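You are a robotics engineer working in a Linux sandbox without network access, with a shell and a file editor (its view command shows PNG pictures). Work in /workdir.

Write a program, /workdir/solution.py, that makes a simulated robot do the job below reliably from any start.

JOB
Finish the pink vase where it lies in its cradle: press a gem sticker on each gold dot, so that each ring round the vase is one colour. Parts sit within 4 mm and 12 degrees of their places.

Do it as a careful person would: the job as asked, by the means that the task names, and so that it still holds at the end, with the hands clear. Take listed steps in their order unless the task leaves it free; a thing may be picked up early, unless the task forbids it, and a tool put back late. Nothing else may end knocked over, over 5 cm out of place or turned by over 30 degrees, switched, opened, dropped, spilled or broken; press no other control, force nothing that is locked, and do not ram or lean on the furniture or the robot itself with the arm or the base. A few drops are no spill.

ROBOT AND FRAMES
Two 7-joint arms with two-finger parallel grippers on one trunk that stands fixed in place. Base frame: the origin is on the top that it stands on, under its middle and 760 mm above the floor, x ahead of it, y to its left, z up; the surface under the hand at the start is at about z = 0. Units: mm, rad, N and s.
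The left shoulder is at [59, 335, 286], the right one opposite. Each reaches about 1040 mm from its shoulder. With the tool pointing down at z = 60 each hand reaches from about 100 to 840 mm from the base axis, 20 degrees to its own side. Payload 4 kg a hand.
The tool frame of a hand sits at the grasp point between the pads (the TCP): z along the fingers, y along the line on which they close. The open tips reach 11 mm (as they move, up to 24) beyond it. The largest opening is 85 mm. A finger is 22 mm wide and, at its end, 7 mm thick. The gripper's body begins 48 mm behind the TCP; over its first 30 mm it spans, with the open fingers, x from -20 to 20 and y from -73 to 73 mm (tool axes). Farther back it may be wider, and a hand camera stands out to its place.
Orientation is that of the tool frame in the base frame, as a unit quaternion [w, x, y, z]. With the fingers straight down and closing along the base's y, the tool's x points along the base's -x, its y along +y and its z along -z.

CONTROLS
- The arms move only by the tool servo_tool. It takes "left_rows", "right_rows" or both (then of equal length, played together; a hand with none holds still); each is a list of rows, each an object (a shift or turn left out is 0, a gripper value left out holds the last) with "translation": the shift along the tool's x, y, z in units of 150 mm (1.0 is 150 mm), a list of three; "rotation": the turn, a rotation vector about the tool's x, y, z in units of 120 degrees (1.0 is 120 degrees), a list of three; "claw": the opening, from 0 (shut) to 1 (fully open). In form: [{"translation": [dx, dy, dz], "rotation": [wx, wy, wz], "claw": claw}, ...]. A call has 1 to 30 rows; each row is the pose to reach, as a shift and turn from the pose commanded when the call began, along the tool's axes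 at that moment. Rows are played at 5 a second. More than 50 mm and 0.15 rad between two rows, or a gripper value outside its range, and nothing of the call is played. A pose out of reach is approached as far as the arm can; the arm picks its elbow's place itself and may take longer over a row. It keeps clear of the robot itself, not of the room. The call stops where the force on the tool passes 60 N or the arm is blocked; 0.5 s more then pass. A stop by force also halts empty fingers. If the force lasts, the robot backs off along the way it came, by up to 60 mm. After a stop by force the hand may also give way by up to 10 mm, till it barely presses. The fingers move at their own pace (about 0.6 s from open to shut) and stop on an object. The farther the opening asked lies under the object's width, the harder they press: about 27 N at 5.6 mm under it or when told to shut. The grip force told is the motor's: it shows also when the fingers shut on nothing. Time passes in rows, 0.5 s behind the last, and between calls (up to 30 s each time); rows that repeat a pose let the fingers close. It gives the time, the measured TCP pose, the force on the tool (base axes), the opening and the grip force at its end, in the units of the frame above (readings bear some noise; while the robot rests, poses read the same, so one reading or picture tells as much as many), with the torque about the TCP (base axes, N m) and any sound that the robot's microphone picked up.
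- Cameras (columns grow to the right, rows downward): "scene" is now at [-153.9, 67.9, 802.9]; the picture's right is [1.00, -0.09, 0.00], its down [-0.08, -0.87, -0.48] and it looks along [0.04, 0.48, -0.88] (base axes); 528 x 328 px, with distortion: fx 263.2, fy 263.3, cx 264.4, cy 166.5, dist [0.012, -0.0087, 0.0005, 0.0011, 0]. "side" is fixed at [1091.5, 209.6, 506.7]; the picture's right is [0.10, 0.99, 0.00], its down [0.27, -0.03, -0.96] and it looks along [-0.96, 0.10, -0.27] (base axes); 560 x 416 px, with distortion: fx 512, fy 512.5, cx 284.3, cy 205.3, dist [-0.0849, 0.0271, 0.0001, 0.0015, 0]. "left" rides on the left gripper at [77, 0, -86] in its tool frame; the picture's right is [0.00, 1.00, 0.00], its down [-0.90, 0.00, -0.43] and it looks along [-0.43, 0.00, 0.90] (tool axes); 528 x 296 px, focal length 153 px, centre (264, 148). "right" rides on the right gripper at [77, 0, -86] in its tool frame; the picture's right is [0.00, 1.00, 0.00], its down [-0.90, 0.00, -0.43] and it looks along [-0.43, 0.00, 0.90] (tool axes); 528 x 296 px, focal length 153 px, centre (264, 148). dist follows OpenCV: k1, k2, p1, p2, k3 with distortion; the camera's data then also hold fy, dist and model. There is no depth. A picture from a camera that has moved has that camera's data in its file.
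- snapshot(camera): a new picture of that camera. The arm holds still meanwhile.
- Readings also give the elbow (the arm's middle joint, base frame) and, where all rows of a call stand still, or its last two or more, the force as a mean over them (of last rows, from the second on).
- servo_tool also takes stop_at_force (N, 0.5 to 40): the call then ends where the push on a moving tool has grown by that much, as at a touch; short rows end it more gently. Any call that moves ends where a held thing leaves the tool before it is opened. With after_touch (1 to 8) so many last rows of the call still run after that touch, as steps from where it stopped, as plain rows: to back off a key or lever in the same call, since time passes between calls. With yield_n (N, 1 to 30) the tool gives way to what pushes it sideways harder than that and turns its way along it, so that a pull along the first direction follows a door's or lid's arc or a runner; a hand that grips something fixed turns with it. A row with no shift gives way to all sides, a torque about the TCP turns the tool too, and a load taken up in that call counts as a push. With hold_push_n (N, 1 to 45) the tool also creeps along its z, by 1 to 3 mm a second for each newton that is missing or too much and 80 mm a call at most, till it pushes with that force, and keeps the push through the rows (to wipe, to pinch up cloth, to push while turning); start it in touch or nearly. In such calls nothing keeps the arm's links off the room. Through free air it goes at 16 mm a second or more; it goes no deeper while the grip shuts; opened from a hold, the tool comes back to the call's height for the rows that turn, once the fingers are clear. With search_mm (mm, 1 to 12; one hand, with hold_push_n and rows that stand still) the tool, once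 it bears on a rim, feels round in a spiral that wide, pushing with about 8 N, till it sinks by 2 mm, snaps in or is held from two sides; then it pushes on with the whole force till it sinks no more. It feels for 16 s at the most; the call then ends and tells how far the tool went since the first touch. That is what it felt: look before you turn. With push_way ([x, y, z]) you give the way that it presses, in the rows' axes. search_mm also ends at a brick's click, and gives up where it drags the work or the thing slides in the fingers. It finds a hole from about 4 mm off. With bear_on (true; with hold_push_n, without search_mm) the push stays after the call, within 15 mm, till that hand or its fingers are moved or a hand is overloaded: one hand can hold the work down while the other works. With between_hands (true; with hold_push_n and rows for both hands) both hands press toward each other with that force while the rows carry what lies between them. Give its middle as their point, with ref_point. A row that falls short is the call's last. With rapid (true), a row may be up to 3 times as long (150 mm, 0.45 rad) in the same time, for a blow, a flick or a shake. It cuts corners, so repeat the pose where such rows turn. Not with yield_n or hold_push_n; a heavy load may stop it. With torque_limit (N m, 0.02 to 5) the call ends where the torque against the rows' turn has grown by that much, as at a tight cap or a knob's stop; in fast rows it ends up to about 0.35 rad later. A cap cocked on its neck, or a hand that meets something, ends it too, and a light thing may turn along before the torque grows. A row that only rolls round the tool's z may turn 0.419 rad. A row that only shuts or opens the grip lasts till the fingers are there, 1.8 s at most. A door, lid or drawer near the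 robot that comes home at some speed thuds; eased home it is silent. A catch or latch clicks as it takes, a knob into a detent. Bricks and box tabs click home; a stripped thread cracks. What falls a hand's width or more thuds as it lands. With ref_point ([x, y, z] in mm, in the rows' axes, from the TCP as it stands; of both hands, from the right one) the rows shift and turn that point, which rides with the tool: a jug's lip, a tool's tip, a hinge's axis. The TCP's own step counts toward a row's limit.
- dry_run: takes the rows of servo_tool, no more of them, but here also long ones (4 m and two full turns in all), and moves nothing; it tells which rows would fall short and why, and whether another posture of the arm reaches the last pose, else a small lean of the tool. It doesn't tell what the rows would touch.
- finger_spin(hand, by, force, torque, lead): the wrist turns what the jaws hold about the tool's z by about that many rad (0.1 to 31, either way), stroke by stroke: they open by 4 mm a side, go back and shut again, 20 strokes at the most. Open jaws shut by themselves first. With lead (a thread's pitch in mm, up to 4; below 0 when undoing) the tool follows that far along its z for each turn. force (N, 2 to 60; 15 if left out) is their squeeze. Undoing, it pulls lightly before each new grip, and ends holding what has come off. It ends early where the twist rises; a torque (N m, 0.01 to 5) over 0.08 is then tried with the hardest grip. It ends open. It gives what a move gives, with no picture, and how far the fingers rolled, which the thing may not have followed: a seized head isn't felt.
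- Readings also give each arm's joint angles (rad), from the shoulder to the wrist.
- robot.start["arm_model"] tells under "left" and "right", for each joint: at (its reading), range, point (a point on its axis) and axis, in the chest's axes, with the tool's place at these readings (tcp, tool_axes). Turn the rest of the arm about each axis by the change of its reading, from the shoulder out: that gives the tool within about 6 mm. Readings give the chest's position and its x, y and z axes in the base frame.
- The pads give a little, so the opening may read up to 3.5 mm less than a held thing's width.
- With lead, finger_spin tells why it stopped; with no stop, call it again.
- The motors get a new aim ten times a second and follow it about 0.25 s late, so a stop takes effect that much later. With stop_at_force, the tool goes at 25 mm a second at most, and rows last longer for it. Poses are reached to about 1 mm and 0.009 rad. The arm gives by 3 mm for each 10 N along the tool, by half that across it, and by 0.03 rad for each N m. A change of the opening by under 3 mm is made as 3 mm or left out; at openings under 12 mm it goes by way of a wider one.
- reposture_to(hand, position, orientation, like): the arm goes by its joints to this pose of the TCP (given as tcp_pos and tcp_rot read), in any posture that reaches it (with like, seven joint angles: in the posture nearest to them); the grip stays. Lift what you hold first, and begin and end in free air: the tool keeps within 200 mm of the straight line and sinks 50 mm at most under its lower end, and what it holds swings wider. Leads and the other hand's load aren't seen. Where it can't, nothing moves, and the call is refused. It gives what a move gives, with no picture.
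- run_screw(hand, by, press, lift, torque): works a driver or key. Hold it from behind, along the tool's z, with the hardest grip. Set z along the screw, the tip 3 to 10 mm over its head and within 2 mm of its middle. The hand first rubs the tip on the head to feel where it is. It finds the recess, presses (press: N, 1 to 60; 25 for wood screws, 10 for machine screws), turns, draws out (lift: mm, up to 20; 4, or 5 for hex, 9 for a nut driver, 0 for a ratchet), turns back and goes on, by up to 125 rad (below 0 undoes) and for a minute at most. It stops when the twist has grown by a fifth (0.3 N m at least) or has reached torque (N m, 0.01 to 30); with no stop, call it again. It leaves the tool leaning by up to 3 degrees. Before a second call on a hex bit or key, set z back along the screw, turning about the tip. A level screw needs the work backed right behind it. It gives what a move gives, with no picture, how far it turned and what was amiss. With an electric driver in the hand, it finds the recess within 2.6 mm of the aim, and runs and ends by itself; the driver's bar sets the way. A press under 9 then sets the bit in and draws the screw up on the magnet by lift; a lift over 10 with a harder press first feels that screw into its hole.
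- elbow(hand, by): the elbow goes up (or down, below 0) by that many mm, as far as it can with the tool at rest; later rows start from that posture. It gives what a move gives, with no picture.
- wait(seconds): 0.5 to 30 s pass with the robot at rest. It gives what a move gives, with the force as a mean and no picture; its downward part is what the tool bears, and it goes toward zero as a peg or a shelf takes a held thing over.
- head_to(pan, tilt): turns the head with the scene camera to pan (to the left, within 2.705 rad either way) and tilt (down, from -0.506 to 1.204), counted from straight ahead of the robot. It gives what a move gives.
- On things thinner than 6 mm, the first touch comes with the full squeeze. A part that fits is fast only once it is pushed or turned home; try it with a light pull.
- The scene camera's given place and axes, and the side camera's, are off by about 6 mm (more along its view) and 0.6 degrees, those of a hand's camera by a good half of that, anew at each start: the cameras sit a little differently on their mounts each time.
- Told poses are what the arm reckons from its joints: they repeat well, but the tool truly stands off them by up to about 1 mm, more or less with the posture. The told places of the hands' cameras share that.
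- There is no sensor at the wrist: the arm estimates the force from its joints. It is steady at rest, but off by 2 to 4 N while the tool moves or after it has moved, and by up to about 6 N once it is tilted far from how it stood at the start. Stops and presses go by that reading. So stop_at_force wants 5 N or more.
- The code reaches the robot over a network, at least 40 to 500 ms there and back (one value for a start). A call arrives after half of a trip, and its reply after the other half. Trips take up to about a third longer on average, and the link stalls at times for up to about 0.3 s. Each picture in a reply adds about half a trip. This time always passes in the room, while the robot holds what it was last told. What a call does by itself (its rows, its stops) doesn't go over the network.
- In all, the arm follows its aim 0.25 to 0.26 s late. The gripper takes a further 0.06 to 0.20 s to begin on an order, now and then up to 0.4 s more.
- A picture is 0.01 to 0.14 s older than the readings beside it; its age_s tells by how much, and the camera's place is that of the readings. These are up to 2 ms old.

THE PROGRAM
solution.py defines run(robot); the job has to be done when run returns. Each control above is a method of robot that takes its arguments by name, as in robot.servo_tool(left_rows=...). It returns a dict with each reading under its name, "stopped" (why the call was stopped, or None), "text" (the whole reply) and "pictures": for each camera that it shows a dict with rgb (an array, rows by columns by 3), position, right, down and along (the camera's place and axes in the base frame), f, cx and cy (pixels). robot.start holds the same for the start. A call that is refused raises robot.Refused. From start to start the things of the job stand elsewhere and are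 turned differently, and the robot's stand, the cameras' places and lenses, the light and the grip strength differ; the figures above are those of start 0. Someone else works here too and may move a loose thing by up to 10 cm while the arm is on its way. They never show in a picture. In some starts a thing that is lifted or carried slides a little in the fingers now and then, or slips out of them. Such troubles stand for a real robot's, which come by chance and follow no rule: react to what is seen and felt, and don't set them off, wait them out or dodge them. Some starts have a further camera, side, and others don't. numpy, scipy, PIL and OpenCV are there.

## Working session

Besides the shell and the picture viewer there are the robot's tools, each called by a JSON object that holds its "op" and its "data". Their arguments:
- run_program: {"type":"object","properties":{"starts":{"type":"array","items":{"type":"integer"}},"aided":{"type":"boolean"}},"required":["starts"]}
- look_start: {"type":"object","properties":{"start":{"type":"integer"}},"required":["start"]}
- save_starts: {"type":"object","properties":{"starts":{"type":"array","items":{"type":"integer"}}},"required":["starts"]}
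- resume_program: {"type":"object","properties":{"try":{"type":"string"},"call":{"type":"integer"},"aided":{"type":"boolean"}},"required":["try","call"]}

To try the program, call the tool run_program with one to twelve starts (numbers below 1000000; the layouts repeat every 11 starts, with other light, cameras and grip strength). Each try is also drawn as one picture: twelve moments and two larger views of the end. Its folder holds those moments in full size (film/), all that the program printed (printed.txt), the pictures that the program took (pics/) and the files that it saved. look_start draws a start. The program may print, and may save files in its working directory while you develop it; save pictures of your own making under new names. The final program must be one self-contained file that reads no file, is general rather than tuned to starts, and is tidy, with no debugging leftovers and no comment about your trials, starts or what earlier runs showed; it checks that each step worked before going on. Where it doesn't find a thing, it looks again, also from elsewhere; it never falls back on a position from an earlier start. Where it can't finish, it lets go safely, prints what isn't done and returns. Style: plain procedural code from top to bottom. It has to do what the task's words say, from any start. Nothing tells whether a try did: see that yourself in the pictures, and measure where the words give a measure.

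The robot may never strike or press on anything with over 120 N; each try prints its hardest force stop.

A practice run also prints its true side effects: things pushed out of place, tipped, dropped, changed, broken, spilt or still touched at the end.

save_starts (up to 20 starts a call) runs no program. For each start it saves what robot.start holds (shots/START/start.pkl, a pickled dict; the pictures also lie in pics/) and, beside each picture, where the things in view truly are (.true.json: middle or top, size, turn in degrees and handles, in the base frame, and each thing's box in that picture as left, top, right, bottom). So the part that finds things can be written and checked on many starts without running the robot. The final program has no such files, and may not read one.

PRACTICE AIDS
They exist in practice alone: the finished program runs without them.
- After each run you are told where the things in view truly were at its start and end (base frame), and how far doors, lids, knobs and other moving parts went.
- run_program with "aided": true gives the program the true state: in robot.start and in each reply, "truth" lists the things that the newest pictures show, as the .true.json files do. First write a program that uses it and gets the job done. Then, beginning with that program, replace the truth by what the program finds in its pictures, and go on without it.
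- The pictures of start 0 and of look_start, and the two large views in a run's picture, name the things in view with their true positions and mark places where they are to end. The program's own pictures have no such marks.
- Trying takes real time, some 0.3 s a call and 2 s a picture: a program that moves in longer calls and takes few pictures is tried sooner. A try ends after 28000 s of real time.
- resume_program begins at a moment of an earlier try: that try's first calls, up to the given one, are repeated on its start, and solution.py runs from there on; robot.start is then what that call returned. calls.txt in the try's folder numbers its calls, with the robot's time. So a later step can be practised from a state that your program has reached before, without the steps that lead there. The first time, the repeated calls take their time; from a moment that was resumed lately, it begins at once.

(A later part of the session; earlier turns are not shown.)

{"op": "run_program", "data": {"starts": [115,116,117,118,119,120,121,122,123,124,125], "aided": true}}

```text
start 115: the program ran to its end; ended at 827 s after 535 calls; force stops 0; side effects: none; picture: runs/031_start115/film.png
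truly, at the start (base frame, mm): gem sticker middle [147.0, -719.0, 14.0], turned 90.0 degrees; gem sticker middle [37.0, -212.0, 14.0], turned 69.0 degrees; gem sticker middle [147.0, -769.0, 14.0], turned 90.0 degrees; gem sticker middle [55.0, -166.0, 14.0], turned 69.0 degrees; gem sticker middle [53.0, -719.0, 14.0], turned 90.0 degrees; gem sticker middle [-6.0, -196.0, 14.0], turned 69.0 degrees; gem sticker middle [53.0, -769.0, 14.0], turned 90.0 degrees; gem sticker middle [81.0, -229.0, 14.0], turned 69.0 degrees; gem sticker middle [99.0, -182.0, 14.0], turned 69.0 degrees; gem sticker middle [100.0, -769.0, 14.0], turned 90.0 degrees; gem sticker middle [100.0, -719.0, 14.0], turned 90.0 degrees
truly, at the end (base frame, mm): gem sticker middle [-4.0, -434.0, 107.0], turned 75.0 degrees; gem sticker middle [-3.0, -551.0, 108.0], turned -163.0 degrees; gem sticker middle [-3.0, -484.0, 108.0], turned 75.0 degrees; gem sticker middle [-3.0, -506.0, 108.0], turned -75.0 degrees; gem sticker middle [33.0, -529.0, 108.0], turned 91.0 degrees; gem sticker middle [-3.0, -459.0, 108.0], turned -164.0 degrees; gem sticker middle [-4.0, -577.0, 108.0], turned 90.0 degrees; gem sticker middle [33.0, -576.0, 108.0], turned -75.0 degrees; gem sticker middle [33.0, -553.0, 108.0], turned -98.0 degrees; gem sticker middle [-3.0, -529.0, 108.0], turned 81.0 degrees; gem sticker middle [33.0, -507.0, 108.0], turned 80.0 degrees; pink vase middle [15.0, -505.0, 60.0], turned 90.0 degrees; sticker tile middle [99.0, -745.0, 5.0], turned 90.0 degrees; marbled cradle middle [15.0, -505.0, 22.0], turned 90.0 degrees
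truly, parts that move: tripod leg turns from 0 (shut) to 62 (open) degrees: -0 at the start, -0 to -0 on the way, -0 at the end; tripod leg turns from 0 (shut) to 62 (open) degrees: -0 at the start, -0 to -0 on the way, -0 at the end; tripod leg turns from 0 (shut) to 62 (open) degrees: -0 at the start, -0 to -0 on the way, -0 at the end; tripod leg turns from 0 (shut) to 62 (open) degrees: -0 at the start, -0 to -0 on the way, -0 at the end
Done: each gold dot has its gem.

start 116: the program ran to its end; ended at 851 s after 549 calls; force stops 0; side effects: none; picture: runs/031_start116/film.png
truly, at the start (base frame, mm): gem sticker middle [20.0, 706.0, 14.0], turned -94.0 degrees; gem sticker middle [96.0, 220.0, 14.0], turned -102.0 degrees; gem sticker middle [23.0, 756.0, 14.0], turned -94.0 degrees; gem sticker middle [85.0, 171.0, 14.0], turned -102.0 degrees; gem sticker middle [113.0, 700.0, 14.0], turned -94.0 degrees; gem sticker middle [142.0, 210.0, 14.0], turned -102.0 degrees; gem sticker middle [117.0, 750.0, 14.0], turned -94.0 degrees; gem sticker middle [50.0, 230.0, 14.0], turned -102.0 degrees; gem sticker middle [39.0, 181.0, 14.0], turned -102.0 degrees; gem sticker middle [70.0, 753.0, 14.0], turned -94.0 degrees; gem sticker middle [66.0, 703.0, 14.0], turned -94.0 degrees; medium vase middle [429.0, 388.0, 96.0], turned -90.0 degrees; tall vase middle [394.0, 297.0, 113.0], turned -90.0 degrees; table tripod middle [264.0, 84.0, 67.0], turned 8.0 degrees; tripod leg middle [336.0, 94.0, 26.0], turned to -0.0 degrees (shut 0.0, open 62.0); tripod leg middle [237.0, 18.0, 26.0], turned to -0.0 degrees (shut 0.0, open 62.0)
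truly, at the end (base frame, mm): gem sticker middle [103.0, 435.0, 108.0], turned -105.0 degrees; gem sticker middle [67.0, 551.0, 108.0], turned 63.0 degrees; gem sticker middle [103.0, 529.0, 108.0], turned -106.0 degrees; gem sticker middle [103.0, 504.0, 108.0], turned 47.0 degrees; gem sticker middle [67.0, 529.0, 108.0], turned -83.0 degrees; gem sticker middle [103.0, 552.0, 108.0], turned 47.0 degrees; gem sticker middle [103.0, 576.0, 108.0], turned -82.0 degrees; gem sticker middle [67.0, 575.0, 108.0], turned 47.0 degrees; gem sticker middle [104.0, 458.0, 108.0], turned 47.0 degrees; gem sticker middle [103.0, 482.0, 108.0], turned -93.0 degrees; gem sticker middle [67.0, 504.0, 108.0], turned -94.0 degrees; pink vase middle [85.0, 505.0, 60.0], turned -90.0 degrees; polishing cloth middle [278.0, 683.0, 1.0], its own corners [[171.0, 780.0, 1.0], [179.0, 582.0, 1.0], [378.0, 590.0, 1.0], [370.0, 787.0, 1.0]], 100% lying open; marbled cradle middle [85.0, 505.0, 22.0], turned -90.0 degrees; sticker tile middle [67.0, 728.0, 5.0], turned -94.0 degrees; medium vase middle [429.0, 388.0, 96.0], turned -90.0 degrees
truly, parts that move: tripod leg turns from 0 (shut) to 62 (open) degrees: -0 at the start, -0 to -0 on the way, -0 at the end; tripod leg turns from 0 (shut) to 62 (open) degrees: -0 at the start, -0 to -0 on the way, -0 at the end; loaded glue stick slides from 0 (shut) to 95 (open) mm: 0 at the start, 0 to 0 on the way, 0 at the end; tripod leg turns from 0 (shut) to 62 (open) degrees: -0 at the start, -0 to -0 on the way, -0 at the end; tripod leg turns from 0 (shut) to 62 (open) degrees: -0 at the start, -0 to -0 on the way, -0 at the end
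Looking again: the gem did not stay on the vase.
Done: each gold dot has its gem.

start 117: the program ran to its end; ended at 871 s after 538 calls; force stops 0; side effects: none; picture: runs/031_start117/film.png
truly, at the start (base frame, mm): gem sticker middle [29.0, 708.0, 14.0], turned -96.0 degrees; gem sticker middle [46.0, 238.0, 14.0], turned -87.0 degrees; gem sticker middle [35.0, 757.0, 14.0], turned -96.0 degrees; gem sticker middle [48.0, 188.0, 14.0], turned -87.0 degrees; gem sticker middle [123.0, 697.0, 14.0], turned -96.0 degrees; gem sticker middle [93.0, 240.0, 14.0], turned -87.0 degrees; gem sticker middle [128.0, 747.0, 14.0], turned -96.0 degrees; gem sticker middle [-1.0, 235.0, 14.0], turned -87.0 degrees; gem sticker middle [1.0, 185.0, 14.0], turned -87.0 degrees; gem sticker middle [82.0, 752.0, 14.0], turned -96.0 degrees; gem sticker middle [76.0, 703.0, 14.0], turned -96.0 degrees; table tripod middle [264.0, 84.0, 67.0], turned 8.0 degrees; tripod leg middle [336.0, 94.0, 26.0], turned to -0.0 degrees (shut 0.0, open 62.0); tripod leg middle [237.0, 18.0, 26.0], turned to -0.0 degrees (shut 0.0, open 62.0); medium vase middle [429.0, 388.0, 96.0], turned -90.0 degrees; tripod leg middle [221.0, 141.0, 26.0], turned to -0.0 degrees (shut 0.0, open 62.0)
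truly, at the end (base frame, mm): gem sticker middle [67.0, 576.0, 108.0], turned -104.0 degrees; gem sticker middle [104.0, 458.0, 107.0], turned 136.0 degrees; gem sticker middle [104.0, 530.0, 107.0], turned -106.0 degrees; gem sticker middle [67.0, 506.0, 108.0], turned 50.0 degrees; gem sticker middle [104.0, 480.0, 107.0], turned -85.0 degrees; gem sticker middle [104.0, 552.0, 107.0], turned 75.0 degrees; gem sticker middle [104.0, 435.0, 108.0], turned -84.0 degrees; gem sticker middle [103.0, 574.0, 108.0], turned 134.0 degrees; gem sticker middle [68.0, 553.0, 108.0], turned 140.0 degrees; gem sticker middle [67.0, 528.0, 108.0], turned -98.0 degrees; gem sticker middle [104.0, 506.0, 107.0], turned -95.0 degrees; pink vase middle [85.0, 505.0, 60.0], turned -90.0 degrees; polishing cloth middle [278.0, 683.0, 1.0], its own corners [[171.0, 780.0, 1.0], [179.0, 582.0, 1.0], [378.0, 590.0, 1.0], [370.0, 787.0, 1.0]], 100% lying open; marbled cradle middle [85.0, 505.0, 22.0], turned -90.0 degrees; sticker tile middle [82.0, 727.0, 5.0], turned -96.0 degrees; medium vase middle [429.0, 388.0, 96.0], turned -90.0 degrees
truly, parts that move: tripod leg turns from 0 (shut) to 62 (open) degrees: -0 at the start, -0 to -0 on the way, -0 at the end; tripod leg turns from 0 (shut) to 62 (open) degrees: -0 at the start, -0 to -0 on the way, -0 at the end; tripod leg turns from 0 (shut) to 62 (open) degrees: -0 at the start, -0 to -0 on the way, -0 at the end; loaded glue stick slides from 0 (shut) to 95 (open) mm: 0 at the start, 0 to 0 on the way, 0 at the end; tripod leg turns from 0 (shut) to 62 (open) degrees: -0 at the start, -0 to -0 on the way, -0 at the end; glue gun trigger turns from 0 (shut) to 20 (open) degrees: -0 at the start, -0 to -0 on the way, -0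 at the end
Looking again: the gem did not stay on the vase.
Done: each gold dot has its gem.

start 118: the program ran to its end; ended at 715 s after 517 calls; force stops 0; side effects: none; picture: runs/031_start118/film.png
truly, at the start (base frame, mm): gem sticker middle [101.0, -705.0, 14.0], turned 89.0 degrees; gem sticker middle [55.0, -197.0, 14.0], turned 71.0 degrees; gem sticker middle [100.0, -755.0, 14.0], turned 89.0 degrees; gem sticker middle [71.0, -150.0, 14.0], turned 71.0 degrees; gem sticker middle [7.0, -703.0, 14.0], turned 89.0 degrees; gem sticker middle [10.0, -181.0, 14.0], turned 71.0 degrees; gem sticker middle [6.0, -753.0, 14.0], turned 89.0 degrees; gem sticker middle [99.0, -212.0, 14.0], turned 71.0 degrees; gem sticker middle [115.0, -165.0, 14.0], turned 71.0 degrees; gem sticker middle [53.0, -754.0, 14.0], turned 89.0 degrees; gem sticker middle [54.0, -704.0, 14.0], turned 89.0 degrees
truly, at the end (base frame, mm): gem sticker middle [34.0, -576.0, 108.0], turned 76.0 degrees; gem sticker middle [-4.0, -553.0, 107.0], turned -75.0 degrees; gem sticker middle [-2.0, -483.0, 108.0], turned 82.0 degrees; gem sticker middle [34.0, -504.0, 108.0], turned -61.0 degrees; gem sticker middle [33.0, -530.0, 108.0], turned 104.0 degrees; gem sticker middle [-3.0, -458.0, 108.0], turned -163.0 degrees; gem sticker middle [-3.0, -434.0, 108.0], turned 100.0 degrees; gem sticker middle [-3.0, -574.0, 108.0], turned -94.0 degrees; gem sticker middle [33.0, -552.0, 108.0], turned -90.0 degrees; gem sticker middle [-3.0, -528.0, 108.0], turned 90.0 degrees; gem sticker middle [-3.0, -507.0, 108.0], turned 89.0 degrees; pink vase middle [15.0, -505.0, 60.0], turned 90.0 degrees; sticker tile middle [54.0, -729.0, 5.0], turned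 89.0 degrees; marbled cradle middle [15.0, -505.0, 22.0], turned 90.0 degrees
truly, parts that move: tripod leg turns from 0 (shut) to 62 (open) degrees: -0 at the start, -0 to -0 on the way, -0 at the end; tripod leg turns from 0 (shut) to 62 (open) degrees: -0 at the start, -0 to -0 on the way, -0 at the end; tripod leg turns from 0 (shut) to 62 (open) degrees: -0 at the start, -0 to -0 on the way, -0 at the end; tripod leg turns from 0 (shut) to 62 (open) degrees: -0 at the start, -0 to -0 on the way, -0 at the end
Done: each gold dot has its gem.

start 119: the program ran to its end; ended at 987 s after 663 calls; force stops 0; side effects: none; picture: runs/031_start119/film.png
truly, at the start (base frame, mm): gem sticker middle [123.0, -721.0, 14.0], turned 90.0 degrees; gem sticker middle [67.0, -196.0, 14.0], turned 61.0 degrees; gem sticker middle [123.0, -771.0, 14.0], turned 90.0 degrees; gem sticker middle [92.0, -153.0, 14.0], turned 61.0 degrees; gem sticker middle [29.0, -721.0, 14.0], turned 90.0 degrees; gem sticker middle [26.0, -173.0, 14.0], turned 61.0 degrees; gem sticker middle [29.0, -771.0, 14.0], turned 90.0 degrees; gem sticker middle [108.0, -219.0, 14.0], turned 61.0 degrees; gem sticker middle [133.0, -176.0, 14.0], turned 61.0 degrees; gem sticker middle [76.0, -771.0, 14.0], turned 90.0 degrees; gem sticker middle [76.0, -721.0, 14.0], turned 90.0 degrees
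truly, at the end (base frame, mm): gem sticker middle [-3.0, -576.0, 108.0], turned 76.0 degrees; gem sticker middle [-3.0, -552.0, 108.0], turned -85.0 degrees; gem sticker middle [-3.0, -531.0, 108.0], turned 76.0 degrees; gem sticker middle [91.0, -153.0, 14.0], turned 61.0 degrees; gem sticker middle [-3.0, -506.0, 108.0], turned 104.0 degrees; gem sticker middle [-4.0, -458.0, 108.0], turned 163.0 degrees; gem sticker middle [33.0, -576.0, 108.0], turned 97.0 degrees; gem sticker middle [-3.0, -435.0, 108.0], turned -104.0 degrees; gem sticker middle [33.0, -552.0, 108.0], turned -96.0 degrees; gem sticker middle [-3.0, -482.0, 108.0], turned 87.0 degrees; gem sticker middle [33.0, -506.0, 108.0], turned 84.0 degrees; pink vase middle [15.0, -505.0, 60.0], turned 90.0 degrees; sticker tile middle [74.0, -746.0, 5.0], turned 90.0 degrees; marbled cradle middle [15.0, -505.0, 22.0], turned 90.0 degrees
truly, parts that move: tripod leg turns from 0 (shut) to 62 (open) degrees: -0 at the start, -0 to -0 on the way, -0 at the end; tripod leg turns from 0 (shut) to 62 (open) degrees: -0 at the start, -0 to -0 on the way, -0 at the end; tripod leg turns from 0 (shut) to 62 (open) degrees: -0 at the start, -0 to -0 on the way, -0 at the end; tripod leg turns from 0 (shut) to 62 (open) degrees: -0 at the start, -0 to -0 on the way, -0 at the end; outlet switch turns from -12 (shut) to 12 (open) degrees: 12 at the start, 12 to 12 on the way, 12 at the end
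Not done: 1 gold dots are still bare.

start 120: the program ran to its end; ended at 632 s after 456 calls; force stops 0; side effects: none; picture: runs/031_start120/film.png
truly, at the start (base frame, mm): gem sticker middle [-14.0, 719.0, 14.0], turned -99.0 degrees; gem sticker middle [112.0, 212.0, 14.0], turned -121.0 degrees; gem sticker middle [-6.0, 769.0, 14.0], turned -99.0 degrees; gem sticker middle [86.0, 170.0, 14.0], turned -121.0 degrees; gem sticker middle [79.0, 705.0, 14.0], turned -99.0 degrees; gem sticker middle [152.0, 188.0, 14.0], turned -121.0 degrees; gem sticker middle [87.0, 754.0, 14.0], turned -99.0 degrees; gem sticker middle [72.0, 237.0, 14.0], turned -121.0 degrees; gem sticker middle [46.0, 194.0, 14.0], turned -121.0 degrees; gem sticker middle [41.0, 761.0, 14.0], turned -99.0 degrees; gem sticker middle [33.0, 712.0, 14.0], turned -99.0 degrees; table tripod middle [264.0, 84.0, 67.0], turned 8.0 degrees; tripod leg middle [336.0, 94.0, 26.0], turned to -0.0 degrees (shut 0.0, open 62.0); tripod leg middle [237.0, 18.0, 26.0], turned to -0.0 degrees (shut 0.0, open 62.0); medium vase middle [429.0, 388.0, 96.0], turned -90.0 degrees; tripod leg middle [221.0, 141.0, 26.0], turned to -0.0 degrees (shut 0.0, open 62.0)
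truly, at the end (base frame, mm): gem sticker middle [104.0, 434.0, 108.0], turned -105.0 degrees; gem sticker middle [67.0, 554.0, 108.0], turned 42.0 degrees; gem sticker middle [67.0, 529.0, 108.0], turned -104.0 degrees; gem sticker middle [103.0, 507.0, 108.0], turned 39.0 degrees; gem sticker middle [104.0, 530.0, 108.0], turned -102.0 degrees; gem sticker middle [103.0, 458.0, 108.0], turned 20.0 degrees; gem sticker middle [67.0, 575.0, 108.0], turned -100.0 degrees; gem sticker middle [104.0, 575.0, 108.0], turned 42.0 degrees; gem sticker middle [104.0, 552.0, 108.0], turned 18.0 degrees; gem sticker middle [104.0, 482.0, 107.0], turned -104.0 degrees; gem sticker middle [68.0, 506.0, 108.0], turned -104.0 degrees; pink vase middle [85.0, 505.0, 60.0], turned -90.0 degrees; polishing cloth middle [278.0, 683.0, 1.0], its own corners [[171.0, 780.0, 1.0], [179.0, 582.0, 1.0], [378.0, 590.0, 1.0], [370.0, 787.0, 1.0]], 100% lying open; marbled cradle middle [85.0, 505.0, 22.0], turned -90.0 degrees; sticker tile middle [38.0, 737.0, 5.0], turned -99.0 degrees; medium vase middle [429.0, 388.0, 96.0], turned -90.0 degrees
truly, parts that move: tripod leg turns from 0 (shut) to 62 (open) degrees: -0 at the start, -0 to -0 on the way, -0 at the end; tripod leg turns from 0 (shut) to 62 (open) degrees: -0 at the start, -0 to -0 on the way, -0 at the end; tripod leg turns from 0 (shut) to 62 (open) degrees: -0 at the start, -0 to -0 on the way, -0 at the end; loaded glue stick slides from 0 (shut) to 95 (open) mm: 0 at the start, 0 to 0 on the way, 0 at the end; tripod leg turns from 0 (shut) to 62 (open) degrees: -0 at the start, -0 to -0 on the way, -0 at the end
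Done: each gold dot has its gem.

start 121: the program ran to its end; ended at 693 s after 461 calls; force stops 0; side effects: none; picture: runs/031_start121/film.png
truly, at the start (base frame, mm): gem sticker middle [5.0, 717.0, 14.0], turned -98.0 degrees; gem sticker middle [54.0, 210.0, 14.0], turned -65.0 degrees; gem sticker middle [12.0, 766.0, 14.0], turned -98.0 degrees; gem sticker middle [75.0, 164.0, 14.0], turned -65.0 degrees; gem sticker middle [98.0, 704.0, 14.0], turned -98.0 degrees; gem sticker middle [97.0, 229.0, 14.0], turned -65.0 degrees; gem sticker middle [105.0, 754.0, 14.0], turned -98.0 degrees; gem sticker middle [11.0, 190.0, 14.0], turned -65.0 degrees; gem sticker middle [32.0, 144.0, 14.0], turned -65.0 degrees; gem sticker middle [58.0, 760.0, 14.0], turned -98.0 degrees; gem sticker middle [52.0, 710.0, 14.0], turned -98.0 degrees; medium vase middle [429.0, 388.0, 96.0], turned -90.0 degrees; table tripod middle [264.0, 84.0, 67.0], turned 8.0 degrees; tripod leg middle [336.0, 94.0, 26.0], turned to -0.0 degrees (shut 0.0, open 62.0); tall vase middle [394.0, 297.0, 113.0], turned -90.0 degrees; tripod leg middle [237.0, 18.0, 26.0], turned to -0.0 degrees (shut 0.0, open 62.0)
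truly, at the end (base frame, mm): gem sticker middle [103.0, 435.0, 108.0], turned -104.0 degrees; gem sticker middle [67.0, 552.0, 108.0], turned 74.0 degrees; gem sticker middle [67.0, 529.0, 108.0], turned -103.0 degrees; gem sticker middle [67.0, 504.0, 108.0], turned 77.0 degrees; gem sticker middle [104.0, 482.0, 108.0], turned -93.0 degrees; gem sticker middle [103.0, 458.0, 108.0], turned 99.0 degrees; gem sticker middle [67.0, 576.0, 108.0], turned -93.0 degrees; gem sticker middle [104.0, 576.0, 107.0], turned 179.0 degrees; gem sticker middle [104.0, 552.0, 108.0], turned 69.0 degrees; gem sticker middle [103.0, 529.0, 108.0], turned -104.0 degrees; gem sticker middle [104.0, 507.0, 108.0], turned -103.0 degrees; pink vase middle [85.0, 505.0, 60.0], turned -90.0 degrees; polishing cloth middle [278.0, 683.0, 1.0], its own corners [[171.0, 780.0, 1.0], [179.0, 582.0, 1.0], [378.0, 590.0, 1.0], [370.0, 787.0, 1.0]], 100% lying open; marbled cradle middle [85.0, 505.0, 22.0], turned -90.0 degrees; sticker tile middle [56.0, 735.0, 5.0], turned -98.0 degrees; medium vase middle [429.0, 388.0, 96.0], turned -90.0 degrees
truly, parts that move: tripod leg turns from 0 (shut) to 62 (open) degrees: -0 at the start, -0 to -0 on the way, -0 at the end; tripod leg turns from 0 (shut) to 62 (open) degrees: -0 at the start, -0 to -0 on the way, -0 at the end; tripod leg turns from 0 (shut) to 62 (open) degrees: -0 at the start, -0 to -0 on the way, -0 at the end; tripod leg turns from 0 (shut) to 62 (open) degrees: -0 at the start, -0 to -0 on the way, -0 at the end
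Done: each gold dot has its gem.

start 122: the program ran to its end; ended at 674 s after 462 calls; force stops 0; side effects: none; picture: runs/031_start122/film.png
truly, at the start (base frame, mm): gem sticker middle [134.0, -706.0, 14.0], turned 85.0 degrees; gem sticker middle [62.0, -189.0, 14.0], turned 124.0 degrees; gem sticker middle [130.0, -756.0, 14.0], turned 85.0 degrees; gem sticker middle [34.0, -147.0, 14.0], turned 124.0 degrees; gem sticker middle [40.0, -698.0, 14.0], turned 85.0 degrees; gem sticker middle [22.0, -215.0, 14.0], turned 124.0 degrees; gem sticker middle [36.0, -748.0, 14.0], turned 85.0 degrees; gem sticker middle [101.0, -163.0, 14.0], turned 124.0 degrees; gem sticker middle [73.0, -121.0, 14.0], turned 124.0 degrees; gem sticker middle [83.0, -752.0, 14.0], turned 85.0 degrees; gem sticker middle [87.0, -702.0, 14.0], turned 85.0 degrees
truly, at the end (base frame, mm): gem sticker middle [-3.0, -577.0, 108.0], turned 76.0 degrees; gem sticker middle [-3.0, -459.0, 108.0], turned -27.0 degrees; gem sticker middle [-3.0, -530.0, 108.0], turned 75.0 degrees; gem sticker middle [33.0, -503.0, 108.0], turned -12.0 degrees; gem sticker middle [33.0, -529.0, 108.0], turned 86.0 degrees; gem sticker middle [33.0, -552.0, 108.0], turned -103.0 degrees; gem sticker middle [-3.0, -436.0, 108.0], turned 86.0 degrees; gem sticker middle [33.0, -577.0, 108.0], turned -26.0 degrees; gem sticker middle [-3.0, -554.0, 108.0], turned -16.0 degrees; gem sticker middle [-3.0, -483.0, 108.0], turned 76.0 degrees; gem sticker middle [-3.0, -506.0, 108.0], turned 76.0 degrees; pink vase middle [15.0, -505.0, 60.0], turned 90.0 degrees; sticker tile middle [85.0, -727.0, 5.0], turned 85.0 degrees; marbled cradle middle [15.0, -505.0, 22.0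], turned 90.0 degrees
truly, parts that move: tripod leg turns from 0 (shut) to 62 (open) degrees: -0 at the start, -0 to -0 on the way, -0 at the end; tripod leg turns from 0 (shut) to 62 (open) degrees: -0 at the start, -0 to -0 on the way, -0 at the end; tripod leg turns from 0 (shut) to 62 (open) degrees: -0 at the start, -0 to -0 on the way, -0 at the end; tripod leg turns from 0 (shut) to 62 (open) degrees: -0 at the start, -0 to -0 on the way, -0 at the end
Done: each gold dot has its gem.

start 123: the program ran to its end; ended at 1372 s after 670 calls; force stops 0; side effects: none; picture: runs/031_start123/film.png
truly, at the start (base frame, mm): gem sticker middle [-9.0, 710.0, 14.0], turned -88.0 degrees; gem sticker middle [79.0, 197.0, 14.0], turned -85.0 degrees; gem sticker middle [-11.0, 760.0, 14.0], turned -88.0 degrees; gem sticker middle [83.0, 147.0, 14.0], turned -85.0 degrees; gem sticker middle [85.0, 714.0, 14.0], turned -88.0 degrees; gem sticker middle [125.0, 201.0, 14.0], turned -85.0 degrees; gem sticker middle [83.0, 763.0, 14.0], turned -88.0 degrees; gem sticker middle [32.0, 193.0, 14.0], turned -85.0 degrees; gem sticker middle [36.0, 144.0, 14.0], turned -85.0 degrees; gem sticker middle [36.0, 762.0, 14.0], turned -88.0 degrees; gem sticker middle [38.0, 712.0, 14.0], turned -88.0 degrees; table tripod middle [264.0, 84.0, 67.0], turned 8.0 degrees; tripod leg middle [336.0, 94.0, 26.0], turned to -0.0 degrees (shut 0.0, open 62.0); medium vase middle [429.0, 388.0, 96.0], turned -90.0 degrees; tripod leg middle [237.0, 18.0, 26.0], turned to -0.0 degrees (shut 0.0, open 62.0); tall vase middle [394.0, 297.0, 113.0], turned -90.0 degrees
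truly, at the end (base frame, mm): gem sticker middle [-8.0, 710.0, 14.0], turned -88.0 degrees; gem sticker middle [104.0, 458.0, 107.0], turned 76.0 degrees; gem sticker middle [-10.0, 760.0, 14.0], turned -88.0 degrees; gem sticker middle [82.0, 147.0, 14.0], turned -85.0 degrees; gem sticker middle [104.0, 482.0, 107.0], turned -76.0 degrees; gem sticker middle [220.0, 460.0, 5.0], turned 74.0 degrees; gem sticker middle [104.0, 434.0, 107.0], turned -82.0 degrees; gem sticker middle [31.0, 193.0, 14.0], turned -85.0 degrees; gem sticker middle [35.0, 143.0, 14.0], turned -85.0 degrees; gem sticker middle [37.0, 762.0, 14.0], turned -88.0 degrees; gem sticker middle [39.0, 712.0, 14.0], turned -88.0 degrees; pink vase middle [85.0, 505.0, 60.0], turned -90.0 degrees; polishing cloth middle [278.0, 683.0, 1.0], its own corners [[171.0, 780.0, 1.0], [179.0, 582.0, 1.0], [378.0, 590.0, 1.0], [370.0, 787.0, 1.0]], 100% lying open; marbled cradle middle [85.0, 505.0, 22.0], turned -90.0 degrees; sticker tile middle [38.0, 737.0, 5.0], turned -88.0 degrees; medium vase middle [429.0, 388.0, 96.0], turned -90.0 degrees
truly, parts that move: tripod leg turns from 0 (shut) to 62 (open) degrees: -0 at the start, -0 to -0 on the way, -0 at the end; tripod leg turns from 0 (shut) to 62 (open) degrees: -0 at the start, -0 to -0 on the way, -0 at the end; loaded glue stick slides from 0 (shut) to 95 (open) mm: 0 at the start, 0 to 0 on the way, 0 at the end; tripod leg turns from 0 (shut) to 62 (open) degrees: -0 at the start, -0 to -0 on the way, -0 at the end; tripod leg turns from 0 (shut) to 62 (open) degrees: -0 at the start, -0 to -0 on the way, -0 at the end; outlet switch turns from -12 (shut) to 12 (open) degrees: 12 at the start, 12 to 12 on the way, 12 at the end
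Looking again: a gem is not where it was seen.
Looking again: a gem is not where it was seen.
Looking again: a gem is not where it was seen.
Looking again: a gem is not where it was seen.
Looking again: a gem is not where it was seen.
Looking again: a gem is not where it was seen.
Not done: 8 gold dots are still bare.

start 124: the program ran to its end; ended at 889 s after 517 calls; force stops 0; side effects: none; picture: runs/031_start124/film.png
truly, at the start (base frame, mm): gem sticker middle [33.0, 725.0, 14.0], turned -99.0 degrees; gem sticker middle [48.0, 189.0, 14.0], turned -53.0 degrees; gem sticker middle [41.0, 774.0, 14.0], turned -99.0 degrees; gem sticker middle [78.0, 149.0, 14.0], turned -53.0 degrees; gem sticker middle [126.0, 710.0, 14.0], turned -99.0 degrees; gem sticker middle [85.0, 217.0, 14.0], turned -53.0 degrees; gem sticker middle [134.0, 759.0, 14.0], turned -99.0 degrees; gem sticker middle [10.0, 160.0, 14.0], turned -53.0 degrees; gem sticker middle [40.0, 120.0, 14.0], turned -53.0 degrees; gem sticker middle [88.0, 767.0, 14.0], turned -99.0 degrees; gem sticker middle [80.0, 717.0, 14.0], turned -99.0 degrees; table tripod middle [264.0, 84.0, 67.0], turned 8.0 degrees; tripod leg middle [336.0, 94.0, 26.0], turned to -0.0 degrees (shut 0.0, open 62.0); tripod leg middle [237.0, 18.0, 26.0], turned to -0.0 degrees (shut 0.0, open 62.0); medium vase middle [429.0, 388.0, 96.0], turned -90.0 degrees; tripod leg middle [221.0, 141.0, 26.0], turned to -0.0 degrees (shut 0.0, open 62.0)
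truly, at the end (base frame, mm): gem sticker middle [103.0, 435.0, 108.0], turned -104.0 degrees; gem sticker middle [67.0, 551.0, 108.0], turned 87.0 degrees; gem sticker middle [67.0, 528.0, 108.0], turned -104.0 degrees; gem sticker middle [67.0, 506.0, 108.0], turned 92.0 degrees; gem sticker middle [103.0, 528.0, 108.0], turned -91.0 degrees; gem sticker middle [103.0, 457.0, 108.0], turned 104.0 degrees; gem sticker middle [103.0, 575.0, 108.0], turned -90.0 degrees; gem sticker middle [67.0, 576.0, 108.0], turned -165.0 degrees; gem sticker middle [104.0, 552.0, 108.0], turned 58.0 degrees; gem sticker middle [104.0, 482.0, 108.0], turned -101.0 degrees; gem sticker middle [103.0, 506.0, 108.0], turned -102.0 degrees; pink vase middle [85.0, 505.0, 60.0], turned -90.0 degrees; polishing cloth middle [278.0, 683.0, 1.0], its own corners [[171.0, 780.0, 1.0], [179.0, 582.0, 1.0], [378.0, 590.0, 1.0], [370.0, 787.0, 1.0]], 100% lying open; marbled cradle middle [85.0, 505.0, 22.0], turned -90.0 degrees; sticker tile middle [83.0, 742.0, 5.0], turned -99.0 degrees; medium vase middle [429.0, 388.0, 96.0], turned -90.0 degrees
truly, parts that move: tripod leg turns from 0 (shut) to 62 (open) degrees: -0 at the start, -0 to -0 on the way, -0 at the end; tripod leg turns from 0 (shut) to 62 (open) degrees: -0 at the start, -0 to -0 on the way, -0 at the end; tripod leg turns from 0 (shut) to 62 (open) degrees: -0 at the start, -0 to -0 on the way, -0 at the end; loaded glue stick slides from 0 (shut) to 95 (open) mm: 0 at the start, 0 to 0 on the way, 0 at the end; tripod leg turns from 0 (shut) to 62 (open) degrees: -0 at the start, -0 to -0 on the way, -0 at the end
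Looking again: the gem did not stay on the vase.
Done: each gold dot has its gem.

start 125: the program ran to its end; ended at 743 s after 498 calls; force stops 0; side effects: none; picture: runs/031_start125/film.png
truly, at the start (base frame, mm): gem sticker middle [148.0, -706.0, 14.0], turned 86.0 degrees; gem sticker middle [64.0, -212.0, 14.0], turned 96.0 degrees; gem sticker middle [144.0, -755.0, 14.0], turned 86.0 degrees; gem sticker middle [59.0, -163.0, 14.0], turned 96.0 degrees; gem sticker middle [54.0, -699.0, 14.0], turned 86.0 degrees; gem sticker middle [17.0, -217.0, 14.0], turned 96.0 degrees; gem sticker middle [50.0, -748.0, 14.0], turned 86.0 degrees; gem sticker middle [111.0, -207.0, 14.0], turned 96.0 degrees; gem sticker middle [106.0, -158.0, 14.0], turned 96.0 degrees; gem sticker middle [97.0, -752.0, 14.0], turned 86.0 degrees; gem sticker middle [101.0, -702.0, 14.0], turned 86.0 degrees; pink vase middle [15.0, -505.0, 60.0], turned 90.0 degrees; sticker tile middle [99.0, -727.0, 5.0], turned 86.0 degrees; marbled cradle middle [15.0, -505.0, 22.0], turned 90.0 degrees
truly, at the end (base frame, mm): gem sticker middle [-3.0, -436.0, 108.0], turned 76.0 degrees; gem sticker middle [-3.0, -457.0, 108.0], turned -49.0 degrees; gem sticker middle [33.0, -529.0, 108.0], turned 76.0 degrees; gem sticker middle [33.0, -505.0, 108.0], turned -47.0 degrees; gem sticker middle [-3.0, -529.0, 108.0], turned 84.0 degrees; gem sticker middle [33.0, -552.0, 108.0], turned -134.0 degrees; gem sticker middle [34.0, -576.0, 108.0], turned 85.0 degrees; gem sticker middle [-3.0, -576.0, 108.0], turned -65.0 degrees; gem sticker middle [-3.0, -552.0, 108.0], turned -53.0 degrees; gem sticker middle [-3.0, -482.0, 108.0], turned 76.0 degrees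; gem sticker middle [-3.0, -507.0, 108.0], turned 76.0 degrees; pink vase middle [15.0, -505.0, 60.0], turned 90.0 degrees; sticker tile middle [99.0, -727.0, 5.0], turned 86.0 degrees; marbled cradle middle [15.0, -505.0, 22.0], turned 90.0 degrees
truly, parts that move: tripod leg turns from 0 (shut) to 62 (open) degrees: -0 at the start, -0 to -0 on the way, -0 at the end; tripod leg turns from 0 (shut) to 62 (open) degrees: -0 at the start, -0 to -0 on the way, -0 at the end; tripod leg turns from 0 (shut) to 62 (open) degrees: -0 at the start, -0 to -0 on the way, -0 at the end; tripod leg turns from 0 (shut) to 62 (open) degrees: -0 at the start, -0 to -0 on the way, -0 at the end
Done: each gold dot has its gem.
```

```bash
cd /workdir/dev; grep -E " site | gem |spot|GEM|hover" ../runs/031_start119/log.txt | cut -c1-130 | head -62; echo; grep -E "TROUBLE| gem \[2|spot|GEM|hover" ../runs/031_start123/log.txt | cut -c1-130 | head -30
```

```text
49 #7 site [  -1.6  -434.58  102.77] [-0.39  0.    0.92] 42.0 [0.61 0.79]
49 #7 site [  -1.66 -458.41  102.94] [-0.39  0.    0.92] 42.1 [-0.72  0.69]
49 #7 site [  -1.71 -482.24  102.9 ] [-0.39  0.    0.92] 42.1 [-0.82 -0.58]
49 #7 site [  -1.79 -505.91  102.74] [-0.39  0.    0.92] 41.9 [0. 0.]
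49 #7 site [  30.62 -506.01  102.99] [ 0.38 -0.    0.92] 42.0 [0. 0.]
49 #7 site [  -1.97 -529.52  102.52] [-0.39  0.    0.92] 41.7 [-0.83 -0.56]
49 #7 site [  30.57 -529.74  102.88] [ 0.38 -0.    0.92] 41.9 [-0.83 -0.56]
49 #7 site [  -1.97 -553.34  102.88] [-0.39  0.    0.92] 42.1 [-0.75  0.66]
49 #7 site [  30.51 -553.45  102.96] [ 0.38 -0.    0.92] 42.0 [-0.75  0.66]
49 #7 site [  30.43 -577.2   102.97] [ 0.38 -0.    0.92] 42.0 [0.6 0.8]
49 #7 site [  -2.02 -577.18  102.97] [-0.39  0.    0.92] 42.1 [0.59 0.8 ]
49 #7 spot [  83.82 -749.63   16.  ]
59 #10 gem [  27.32 -772.13    9.  ] [0.57 0.82] 2.70 2.51
59 #10 gem [  74.82 -772.13    9.  ] [-0.86 -0.51] 2.70 2.49
59 #10 gem [ 122.32 -772.13    9.  ] [-0.83 -0.55] 2.74 2.46
59 #10 gem [ 122.32 -721.63    9.  ] [0.61 0.8 ] 2.63 2.44
59 #10 gem [  27.32 -721.63    9.  ] [-0.48 -0.36] 2.49 2.33
59 #10 gem [  75.32 -724.13    9.  ] [ 0.13 -0.08] 0.83 0.65
59 #10 spot [  87.71 -201.16   16.  ]
83 #13 gem [ 108.21 -219.16    9.  ] [0.6 0.8] 2.75 2.54
83 #13 gem [  25.71 -172.66    9.  ] [-0.77  0.64] 2.54 2.36
83 #13 gem [  67.21 -195.66    9.  ] [-0.75  0.66] 2.49 2.29
83 #13 gem [ 133.21 -175.16    9.  ] [-0.76  0.65] 2.50 2.29
83 #13 gem [  92.21 -151.16    9.  ] [ 0.14 -0.08] 0.77 0.53
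83 #13 GEM [ 108.21 -219.16    9.  ] [  -1.6  -434.58  102.77]
91 #14 hover [-0.5 -0.5  0. ] [0.6 0.8] 2.55 lean 26 true [ 0.    0.72 -0.35]
157 #20 GEM [  25.71 -172.66    9.  ] [  -1.66 -458.41  102.94]
172 #21 hover [ 0.  -0.5  0. ] [-0.78  0.62] 2.48 lean 26 true [-0.24 -0.22 -0.35]
216 #24 GEM [  74.82 -772.13    9.  ] [  -1.71 -482.24  102.9 ]
221 #25 hover [0.5 1.  0. ] [-0.85 -0.53] 2.62 lean 20 true [ 0.68 -0.1  -0.35]
257 #28 GEM [  27.32 -721.63    9.  ] [  -1.79 -505.91  102.74]
261 #29 hover [1.  0.5 0. ] [-0.84 -0.54] 2.58 lean 20 true [ 0.67 -0.18 -0.35]
321 #36 GEM [  75.32 -724.13    9.  ] [  30.62 -506.01  102.99]
325 #37 hover [-1.5  3.   0. ] [ 0.22 -0.15] 0.75 lean 20 true [ 2.18 -0.04 -0.35]
365 #40 GEM [ 122.32 -772.13    9.  ] [  -1.97 -529.52  102.52]
369 #41 hover [-1.5  2.   0. ] [-0.86 -0.51] 2.58 lean 20 true [ 1.04  1.03 -0.35]
404 #44 GEM [  67.21 -195.66    9.  ] [  -1.97 -553.34  102.88]
414 #45 hover [ 0.  -0.5  0. ] [-0.75  0.66] 2.42 lean 26 true [ 0.27  0.02 -0.35]
454 #48 GEM [ 133.21 -175.16    9.  ] [  30.51 -553.45  102.96]
464 #49 hover [-1.5 -1.   0. ] [-0.72  0.69] 2.50 lean 20 true [-0.19  0.27 -0.35]
502 #52 GEM [  27.32 -772.13    9.  ] [  30.43 -577.2   102.97]
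506 #53 hover [-0.5  1.   0. ] [0.59 0.81] 2.62 lean 20 true [ 1.17 -0.21 -0.35]
543 #56 GEM [ 122.32 -721.63    9.  ] [  -2.02 -577.18  102.97]
547 #57 hover [-1.5  0.5  0. ] [0.59 0.81] 2.74 lean 20 true [ 1.18  0.06 -0.35]
620 #68 site [  30.65 -529.78  102.45] [0.42 0.01 0.91] 42.0 [-0.83 -0.56]
620 #68 spot [  20.82 -645.58   16.  ]
630 #71 spot [-222.65 -777.03   16.  ]
699 #82 site [  30.56 -529.7   102.66] [0.4  0.01 0.91] 42.0 [-0.83 -0.56]
699 #82 spot [  21.34 -644.71   16.  ]
710 #85 spot [-192.53 -776.48   16.  ]
777 #96 site [  30.5  -529.84  102.68] [0.41 0.01 0.91] 42.0 [-0.83 -0.56]
777 #96 spot [  20.76 -646.83   16.  ]
843 #107 site [  30.56 -529.75  102.41] [0.42 0.01 0.91] 42.0 [-0.83 -0.55]
843 #107 spot [  21.8  -645.23   16.  ]
910 #118 site [  30.6  -529.61  102.54] [0.42 0.   0.91] 42.0 [-0.83 -0.55]
910 #118 spot [  21.62 -645.7    16.  ]
920 #121 spot [-224.65 -777.34   16.  ]
987 #132 site [  30.58 -529.84  102.58] [0.41 0.01 0.91] 42.0 [-0.83 -0.56]

53 #7 spot [ 77.04 728.73  16.  ]
65 #10 spot [ 70.66 188.47  16.  ]
94 #13 GEM [ 83.54 764.73   9.  ] [101.65 434.7  103.43]
112 #14 hover [-0.5 -0.5  0. ] [0.64 0.77] 2.83 lean 20 true [-0.03 -1.23 -0.35]
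163 #17 GEM [125.66 201.97   9.  ] [101.75 458.35 103.28]
171 #18 hover [-1.5  1.   0. ] [-0.81  0.59] 2.50 lean 22 true [-0.15  2.14 -0.35]
217 #21 GEM [ 85.54 714.23   9.  ] [101.78 482.11 103.24]
222 #22 hover [0. 0. 0.] [-0.82 -0.57] 2.86 lean 20 true [ 0.46 -1.26 -0.35]
374 #36 GEM [ 38.04 712.23   9.  ] [101.93 505.8  103.16]
379 #37 hover [ 1.5 -1.   0. ] [ 0.2 -0.3] 1.09 lean 20 true [ 0.49  0.8  -0.35]
379 #37 TROUBLE a gem is not where it was seen
424 #45 spot [ 38.04 712.23   9.  ]
435 #48 spot [ 47.37 186.39  16.  ]
465 #51 spot [165.46 698.8   16.  ]
496 #54 spot [-23.15 715.08  16.  ]
514 #57 GEM [ 77.87 197.89   9.  ] [101.6  458.45 103.27]
539 #58 hover [-0.5  0.   0. ] [-0.82  0.57] 2.47 lean 24 true [ 0.24  1.06 -0.35]
586 #61 GEM [ 81.87 147.89   9.  ] [ 69.34 505.98 103.04]
596 #62 hover [-1.5  0.   0. ] [ 0.27 -0.4 ] 1.07 lean 20 true [ 0.77  1.69 -0.35]
596 #62 TROUBLE a gem is not where it was seen
643 #70 spot [ 81.87 147.89   9.  ]
661 #73 spot [ 38.04 712.23   9.  ]
685 #76 spot [ 19.87 183.05  16.  ]
711 #79 spot [205.7  761.36  16.  ]
741 #82 spot [-23.7  714.91  16.  ]
761 #85 GEM [ 39.04 712.73   9.  ] [ 69.24 505.91 102.86]
778 #86 hover [ 0.5 -1.5  0. ] [ 0.2 -0.3] 1.08 lean 20 true [ 0.5   0.8  -0.35]
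778 #86 TROUBLE a gem is not where it was seen
823 #94 spot [ 39.04 712.73   9.  ]
834 #97 spot [ 81.87 147.89   9.  ]
```

```bash
cd /workdir/dev; for s in 115 116 117 118 119 120 121 122 123 124 125; do echo -n "$s "; awk '/GEM/{printf " |"} /released/{printf " %s", ($7>2.5||$7<-2.5)?"S":"r"} /done/{printf "(%s,%s,%s)", $4,$5,$6} /TEXT/{printf "T"}' ../runs/031_start$s/log.txt; echo; done; cat ../runs/031_start*/log.txt | grep TEXT | cut -d' ' -f3- | cut -c1-120 | sort | uniq -c
```

```text
115  | r(0.0,2.5,2.63) r(-0.5,0.0,2.58) | r(-0.5,2.5,2.60) r(0.0,1.5,2.59) | r(0.0,2.0,2.80) | r(-0.5,1.0,1.55) | r(0.0,0.5,1.65) | r(-0.5,-0.5,2.79) | r(0.0,0.0,2.72) | r(-1.0,0.0,2.53) | r(-0.5,-0.5,2.64) | S r(-0.5,-0.5,2.75) | r(-0.5,2.0,2.47)
116  | r(0.0,1.5,2.40) | r(-0.0,-4.0,2.32) r(0.5,-1.0,2.31) | r(-0.0,-0.5,2.63) | r(1.0,-0.0,1.15) | r(-0.0,-4.0,1.30) | r(0.5,-1.0,2.58) | r(-0.0,-0.5,2.47) | r(-0.0,-4.5,2.32) r(0.5,-2.0,2.34) | r(0.5,-1.5,2.42) | r(0.5,-3.0,2.31) r(0.5,0.5,2.36) | r(0.5,-0.0,2.43)
117  | r(-1.0,1.0,2.58) | r(-1.5,2.0,2.53) r(-1.5,1.0,2.55) | r(-1.0,-1.0,2.63) | r(-1.5,1.5,1.40) | r(-0.5,1.0,1.43) | r(-0.5,-1.0,2.68) | r(-0.5,1.5,2.72) | r(-1.0,0.5,2.47) | r(-1.0,0.0,2.49) | r(-1.0,1.5,2.54) | r(-1.0,2.5,2.45) r(-0.0,-1.5,2.42)
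118  | r(0.5,-0.5,2.70) | r(0.0,-3.0,2.59) r(0.0,0.0,2.56) | r(0.0,0.0,2.77) | r(-0.0,1.0,1.58) | r(-0.5,-3.0,1.34) r(0.0,-1.0,1.52) | r(0.0,-1.0,2.74) | r(-0.5,0.5,2.84) | r(0.0,-3.0,2.60) r(0.0,-1.5,2.65) | r(0.0,-1.5,2.67) | r(-0.5,-2.0,2.47) | r(0.0,-0.5,2.71)
119  | S r(0.0,1.5,2.49) | r(-0.0,-0.5,2.41) | r(-1.0,-0.5,2.71) | r(-0.5,-2.5,2.56) r(-0.5,-0.5,2.65) | r(0.5,1.0,1.36) | r(0.0,0.5,2.68) | r(-0.0,-1.5,2.45) | r(-0.5,-1.0,2.33) | r(0.0,0.5,2.41) | r(0.0,1.0,2.29)
120  | r(-0.5,0.0,2.54) | r(-0.5,2.5,2.46) r(-0.5,-0.5,2.45) | r(-0.5,-1.5,2.71) | r(-2.0,0.5,1.38) | r(-0.5,2.0,1.40) | r(-0.5,0.5,2.62) | r(-0.5,0.0,2.73) | r(-0.5,-1.5,2.51) | r(0.0,0.5,2.50) | r(-0.5,0.0,2.53) | r(-1.0,0.0,2.52)
121  | r(-0.5,1.5,2.71) | r(-0.5,0.5,2.62) | r(-0.5,0.5,2.82) | r(0.0,0.0,1.68) | r(-0.5,2.5,1.57) r(0.0,-0.5,1.50) | r(-0.0,0.5,2.79) | r(0.0,0.0,2.64) | r(-0.0,0.5,2.63) | r(0.0,-0.5,2.67) | r(-0.0,1.0,2.59) | r(-0.5,2.0,2.63)
122  | r(0.0,1.5,2.70) | r(0.0,0.0,2.58) | r(0.0,0.5,2.82) | r(0.0,0.5,1.59) | r(-0.0,-1.0,1.42) | r(0.0,1.0,2.78) | r(0.0,0.0,2.78) | r(0.5,1.0,2.64) | r(-0.5,-1.0,2.67) | r(0.0,1.5,2.60) | r(0.5,1.0,2.53)
123  | r(-1.5,0.5,2.69) | r(-1.0,1.0,2.66) | S r(-1.5,-2.5,2.84) r(-1.0,-3.0,2.84)T r(-1.0,-0.5,2.87) | | r(-1.5,-1.0,2.73) | | | | |
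124  | r(0.5,1.0,2.62) | r(0.0,-1.5,2.50) | r(-0.5,-1.0,2.77) | r(0.5,0.0,1.51) | r(-0.5,1.0,1.48) | r(-0.0,-2.0,2.68) | r(-0.0,-1.5,2.66) | r(-0.5,-2.0,2.54) | r(-0.5,0.5,2.51) | r(-0.5,-2.5,2.54) r(0.0,1.0,2.54) | r(-0.0,-1.0,2.50)
125  |T r(0.0,1.5,2.59) | S r(-0.0,-1.0,2.42) | r(-0.0,-1.5,2.72) | r(0.0,0.0,1.51) | S r(0.0,0.5,1.30) | r(-0.5,-0.5,2.74) | r(-0.0,-0.5,2.70) | r(-0.5,-1.0,2.52) | r(-0.0,-1.5,2.62) | r(0.0,0.5,2.43) | r(0.0,1.0,2.49)
      1 TEXT ['heard: thud']
      1 TEXT ['right hand out of reach, approached as far as the arm can: row 28 (row 28: joint 1 at its end (1 is at the should
```

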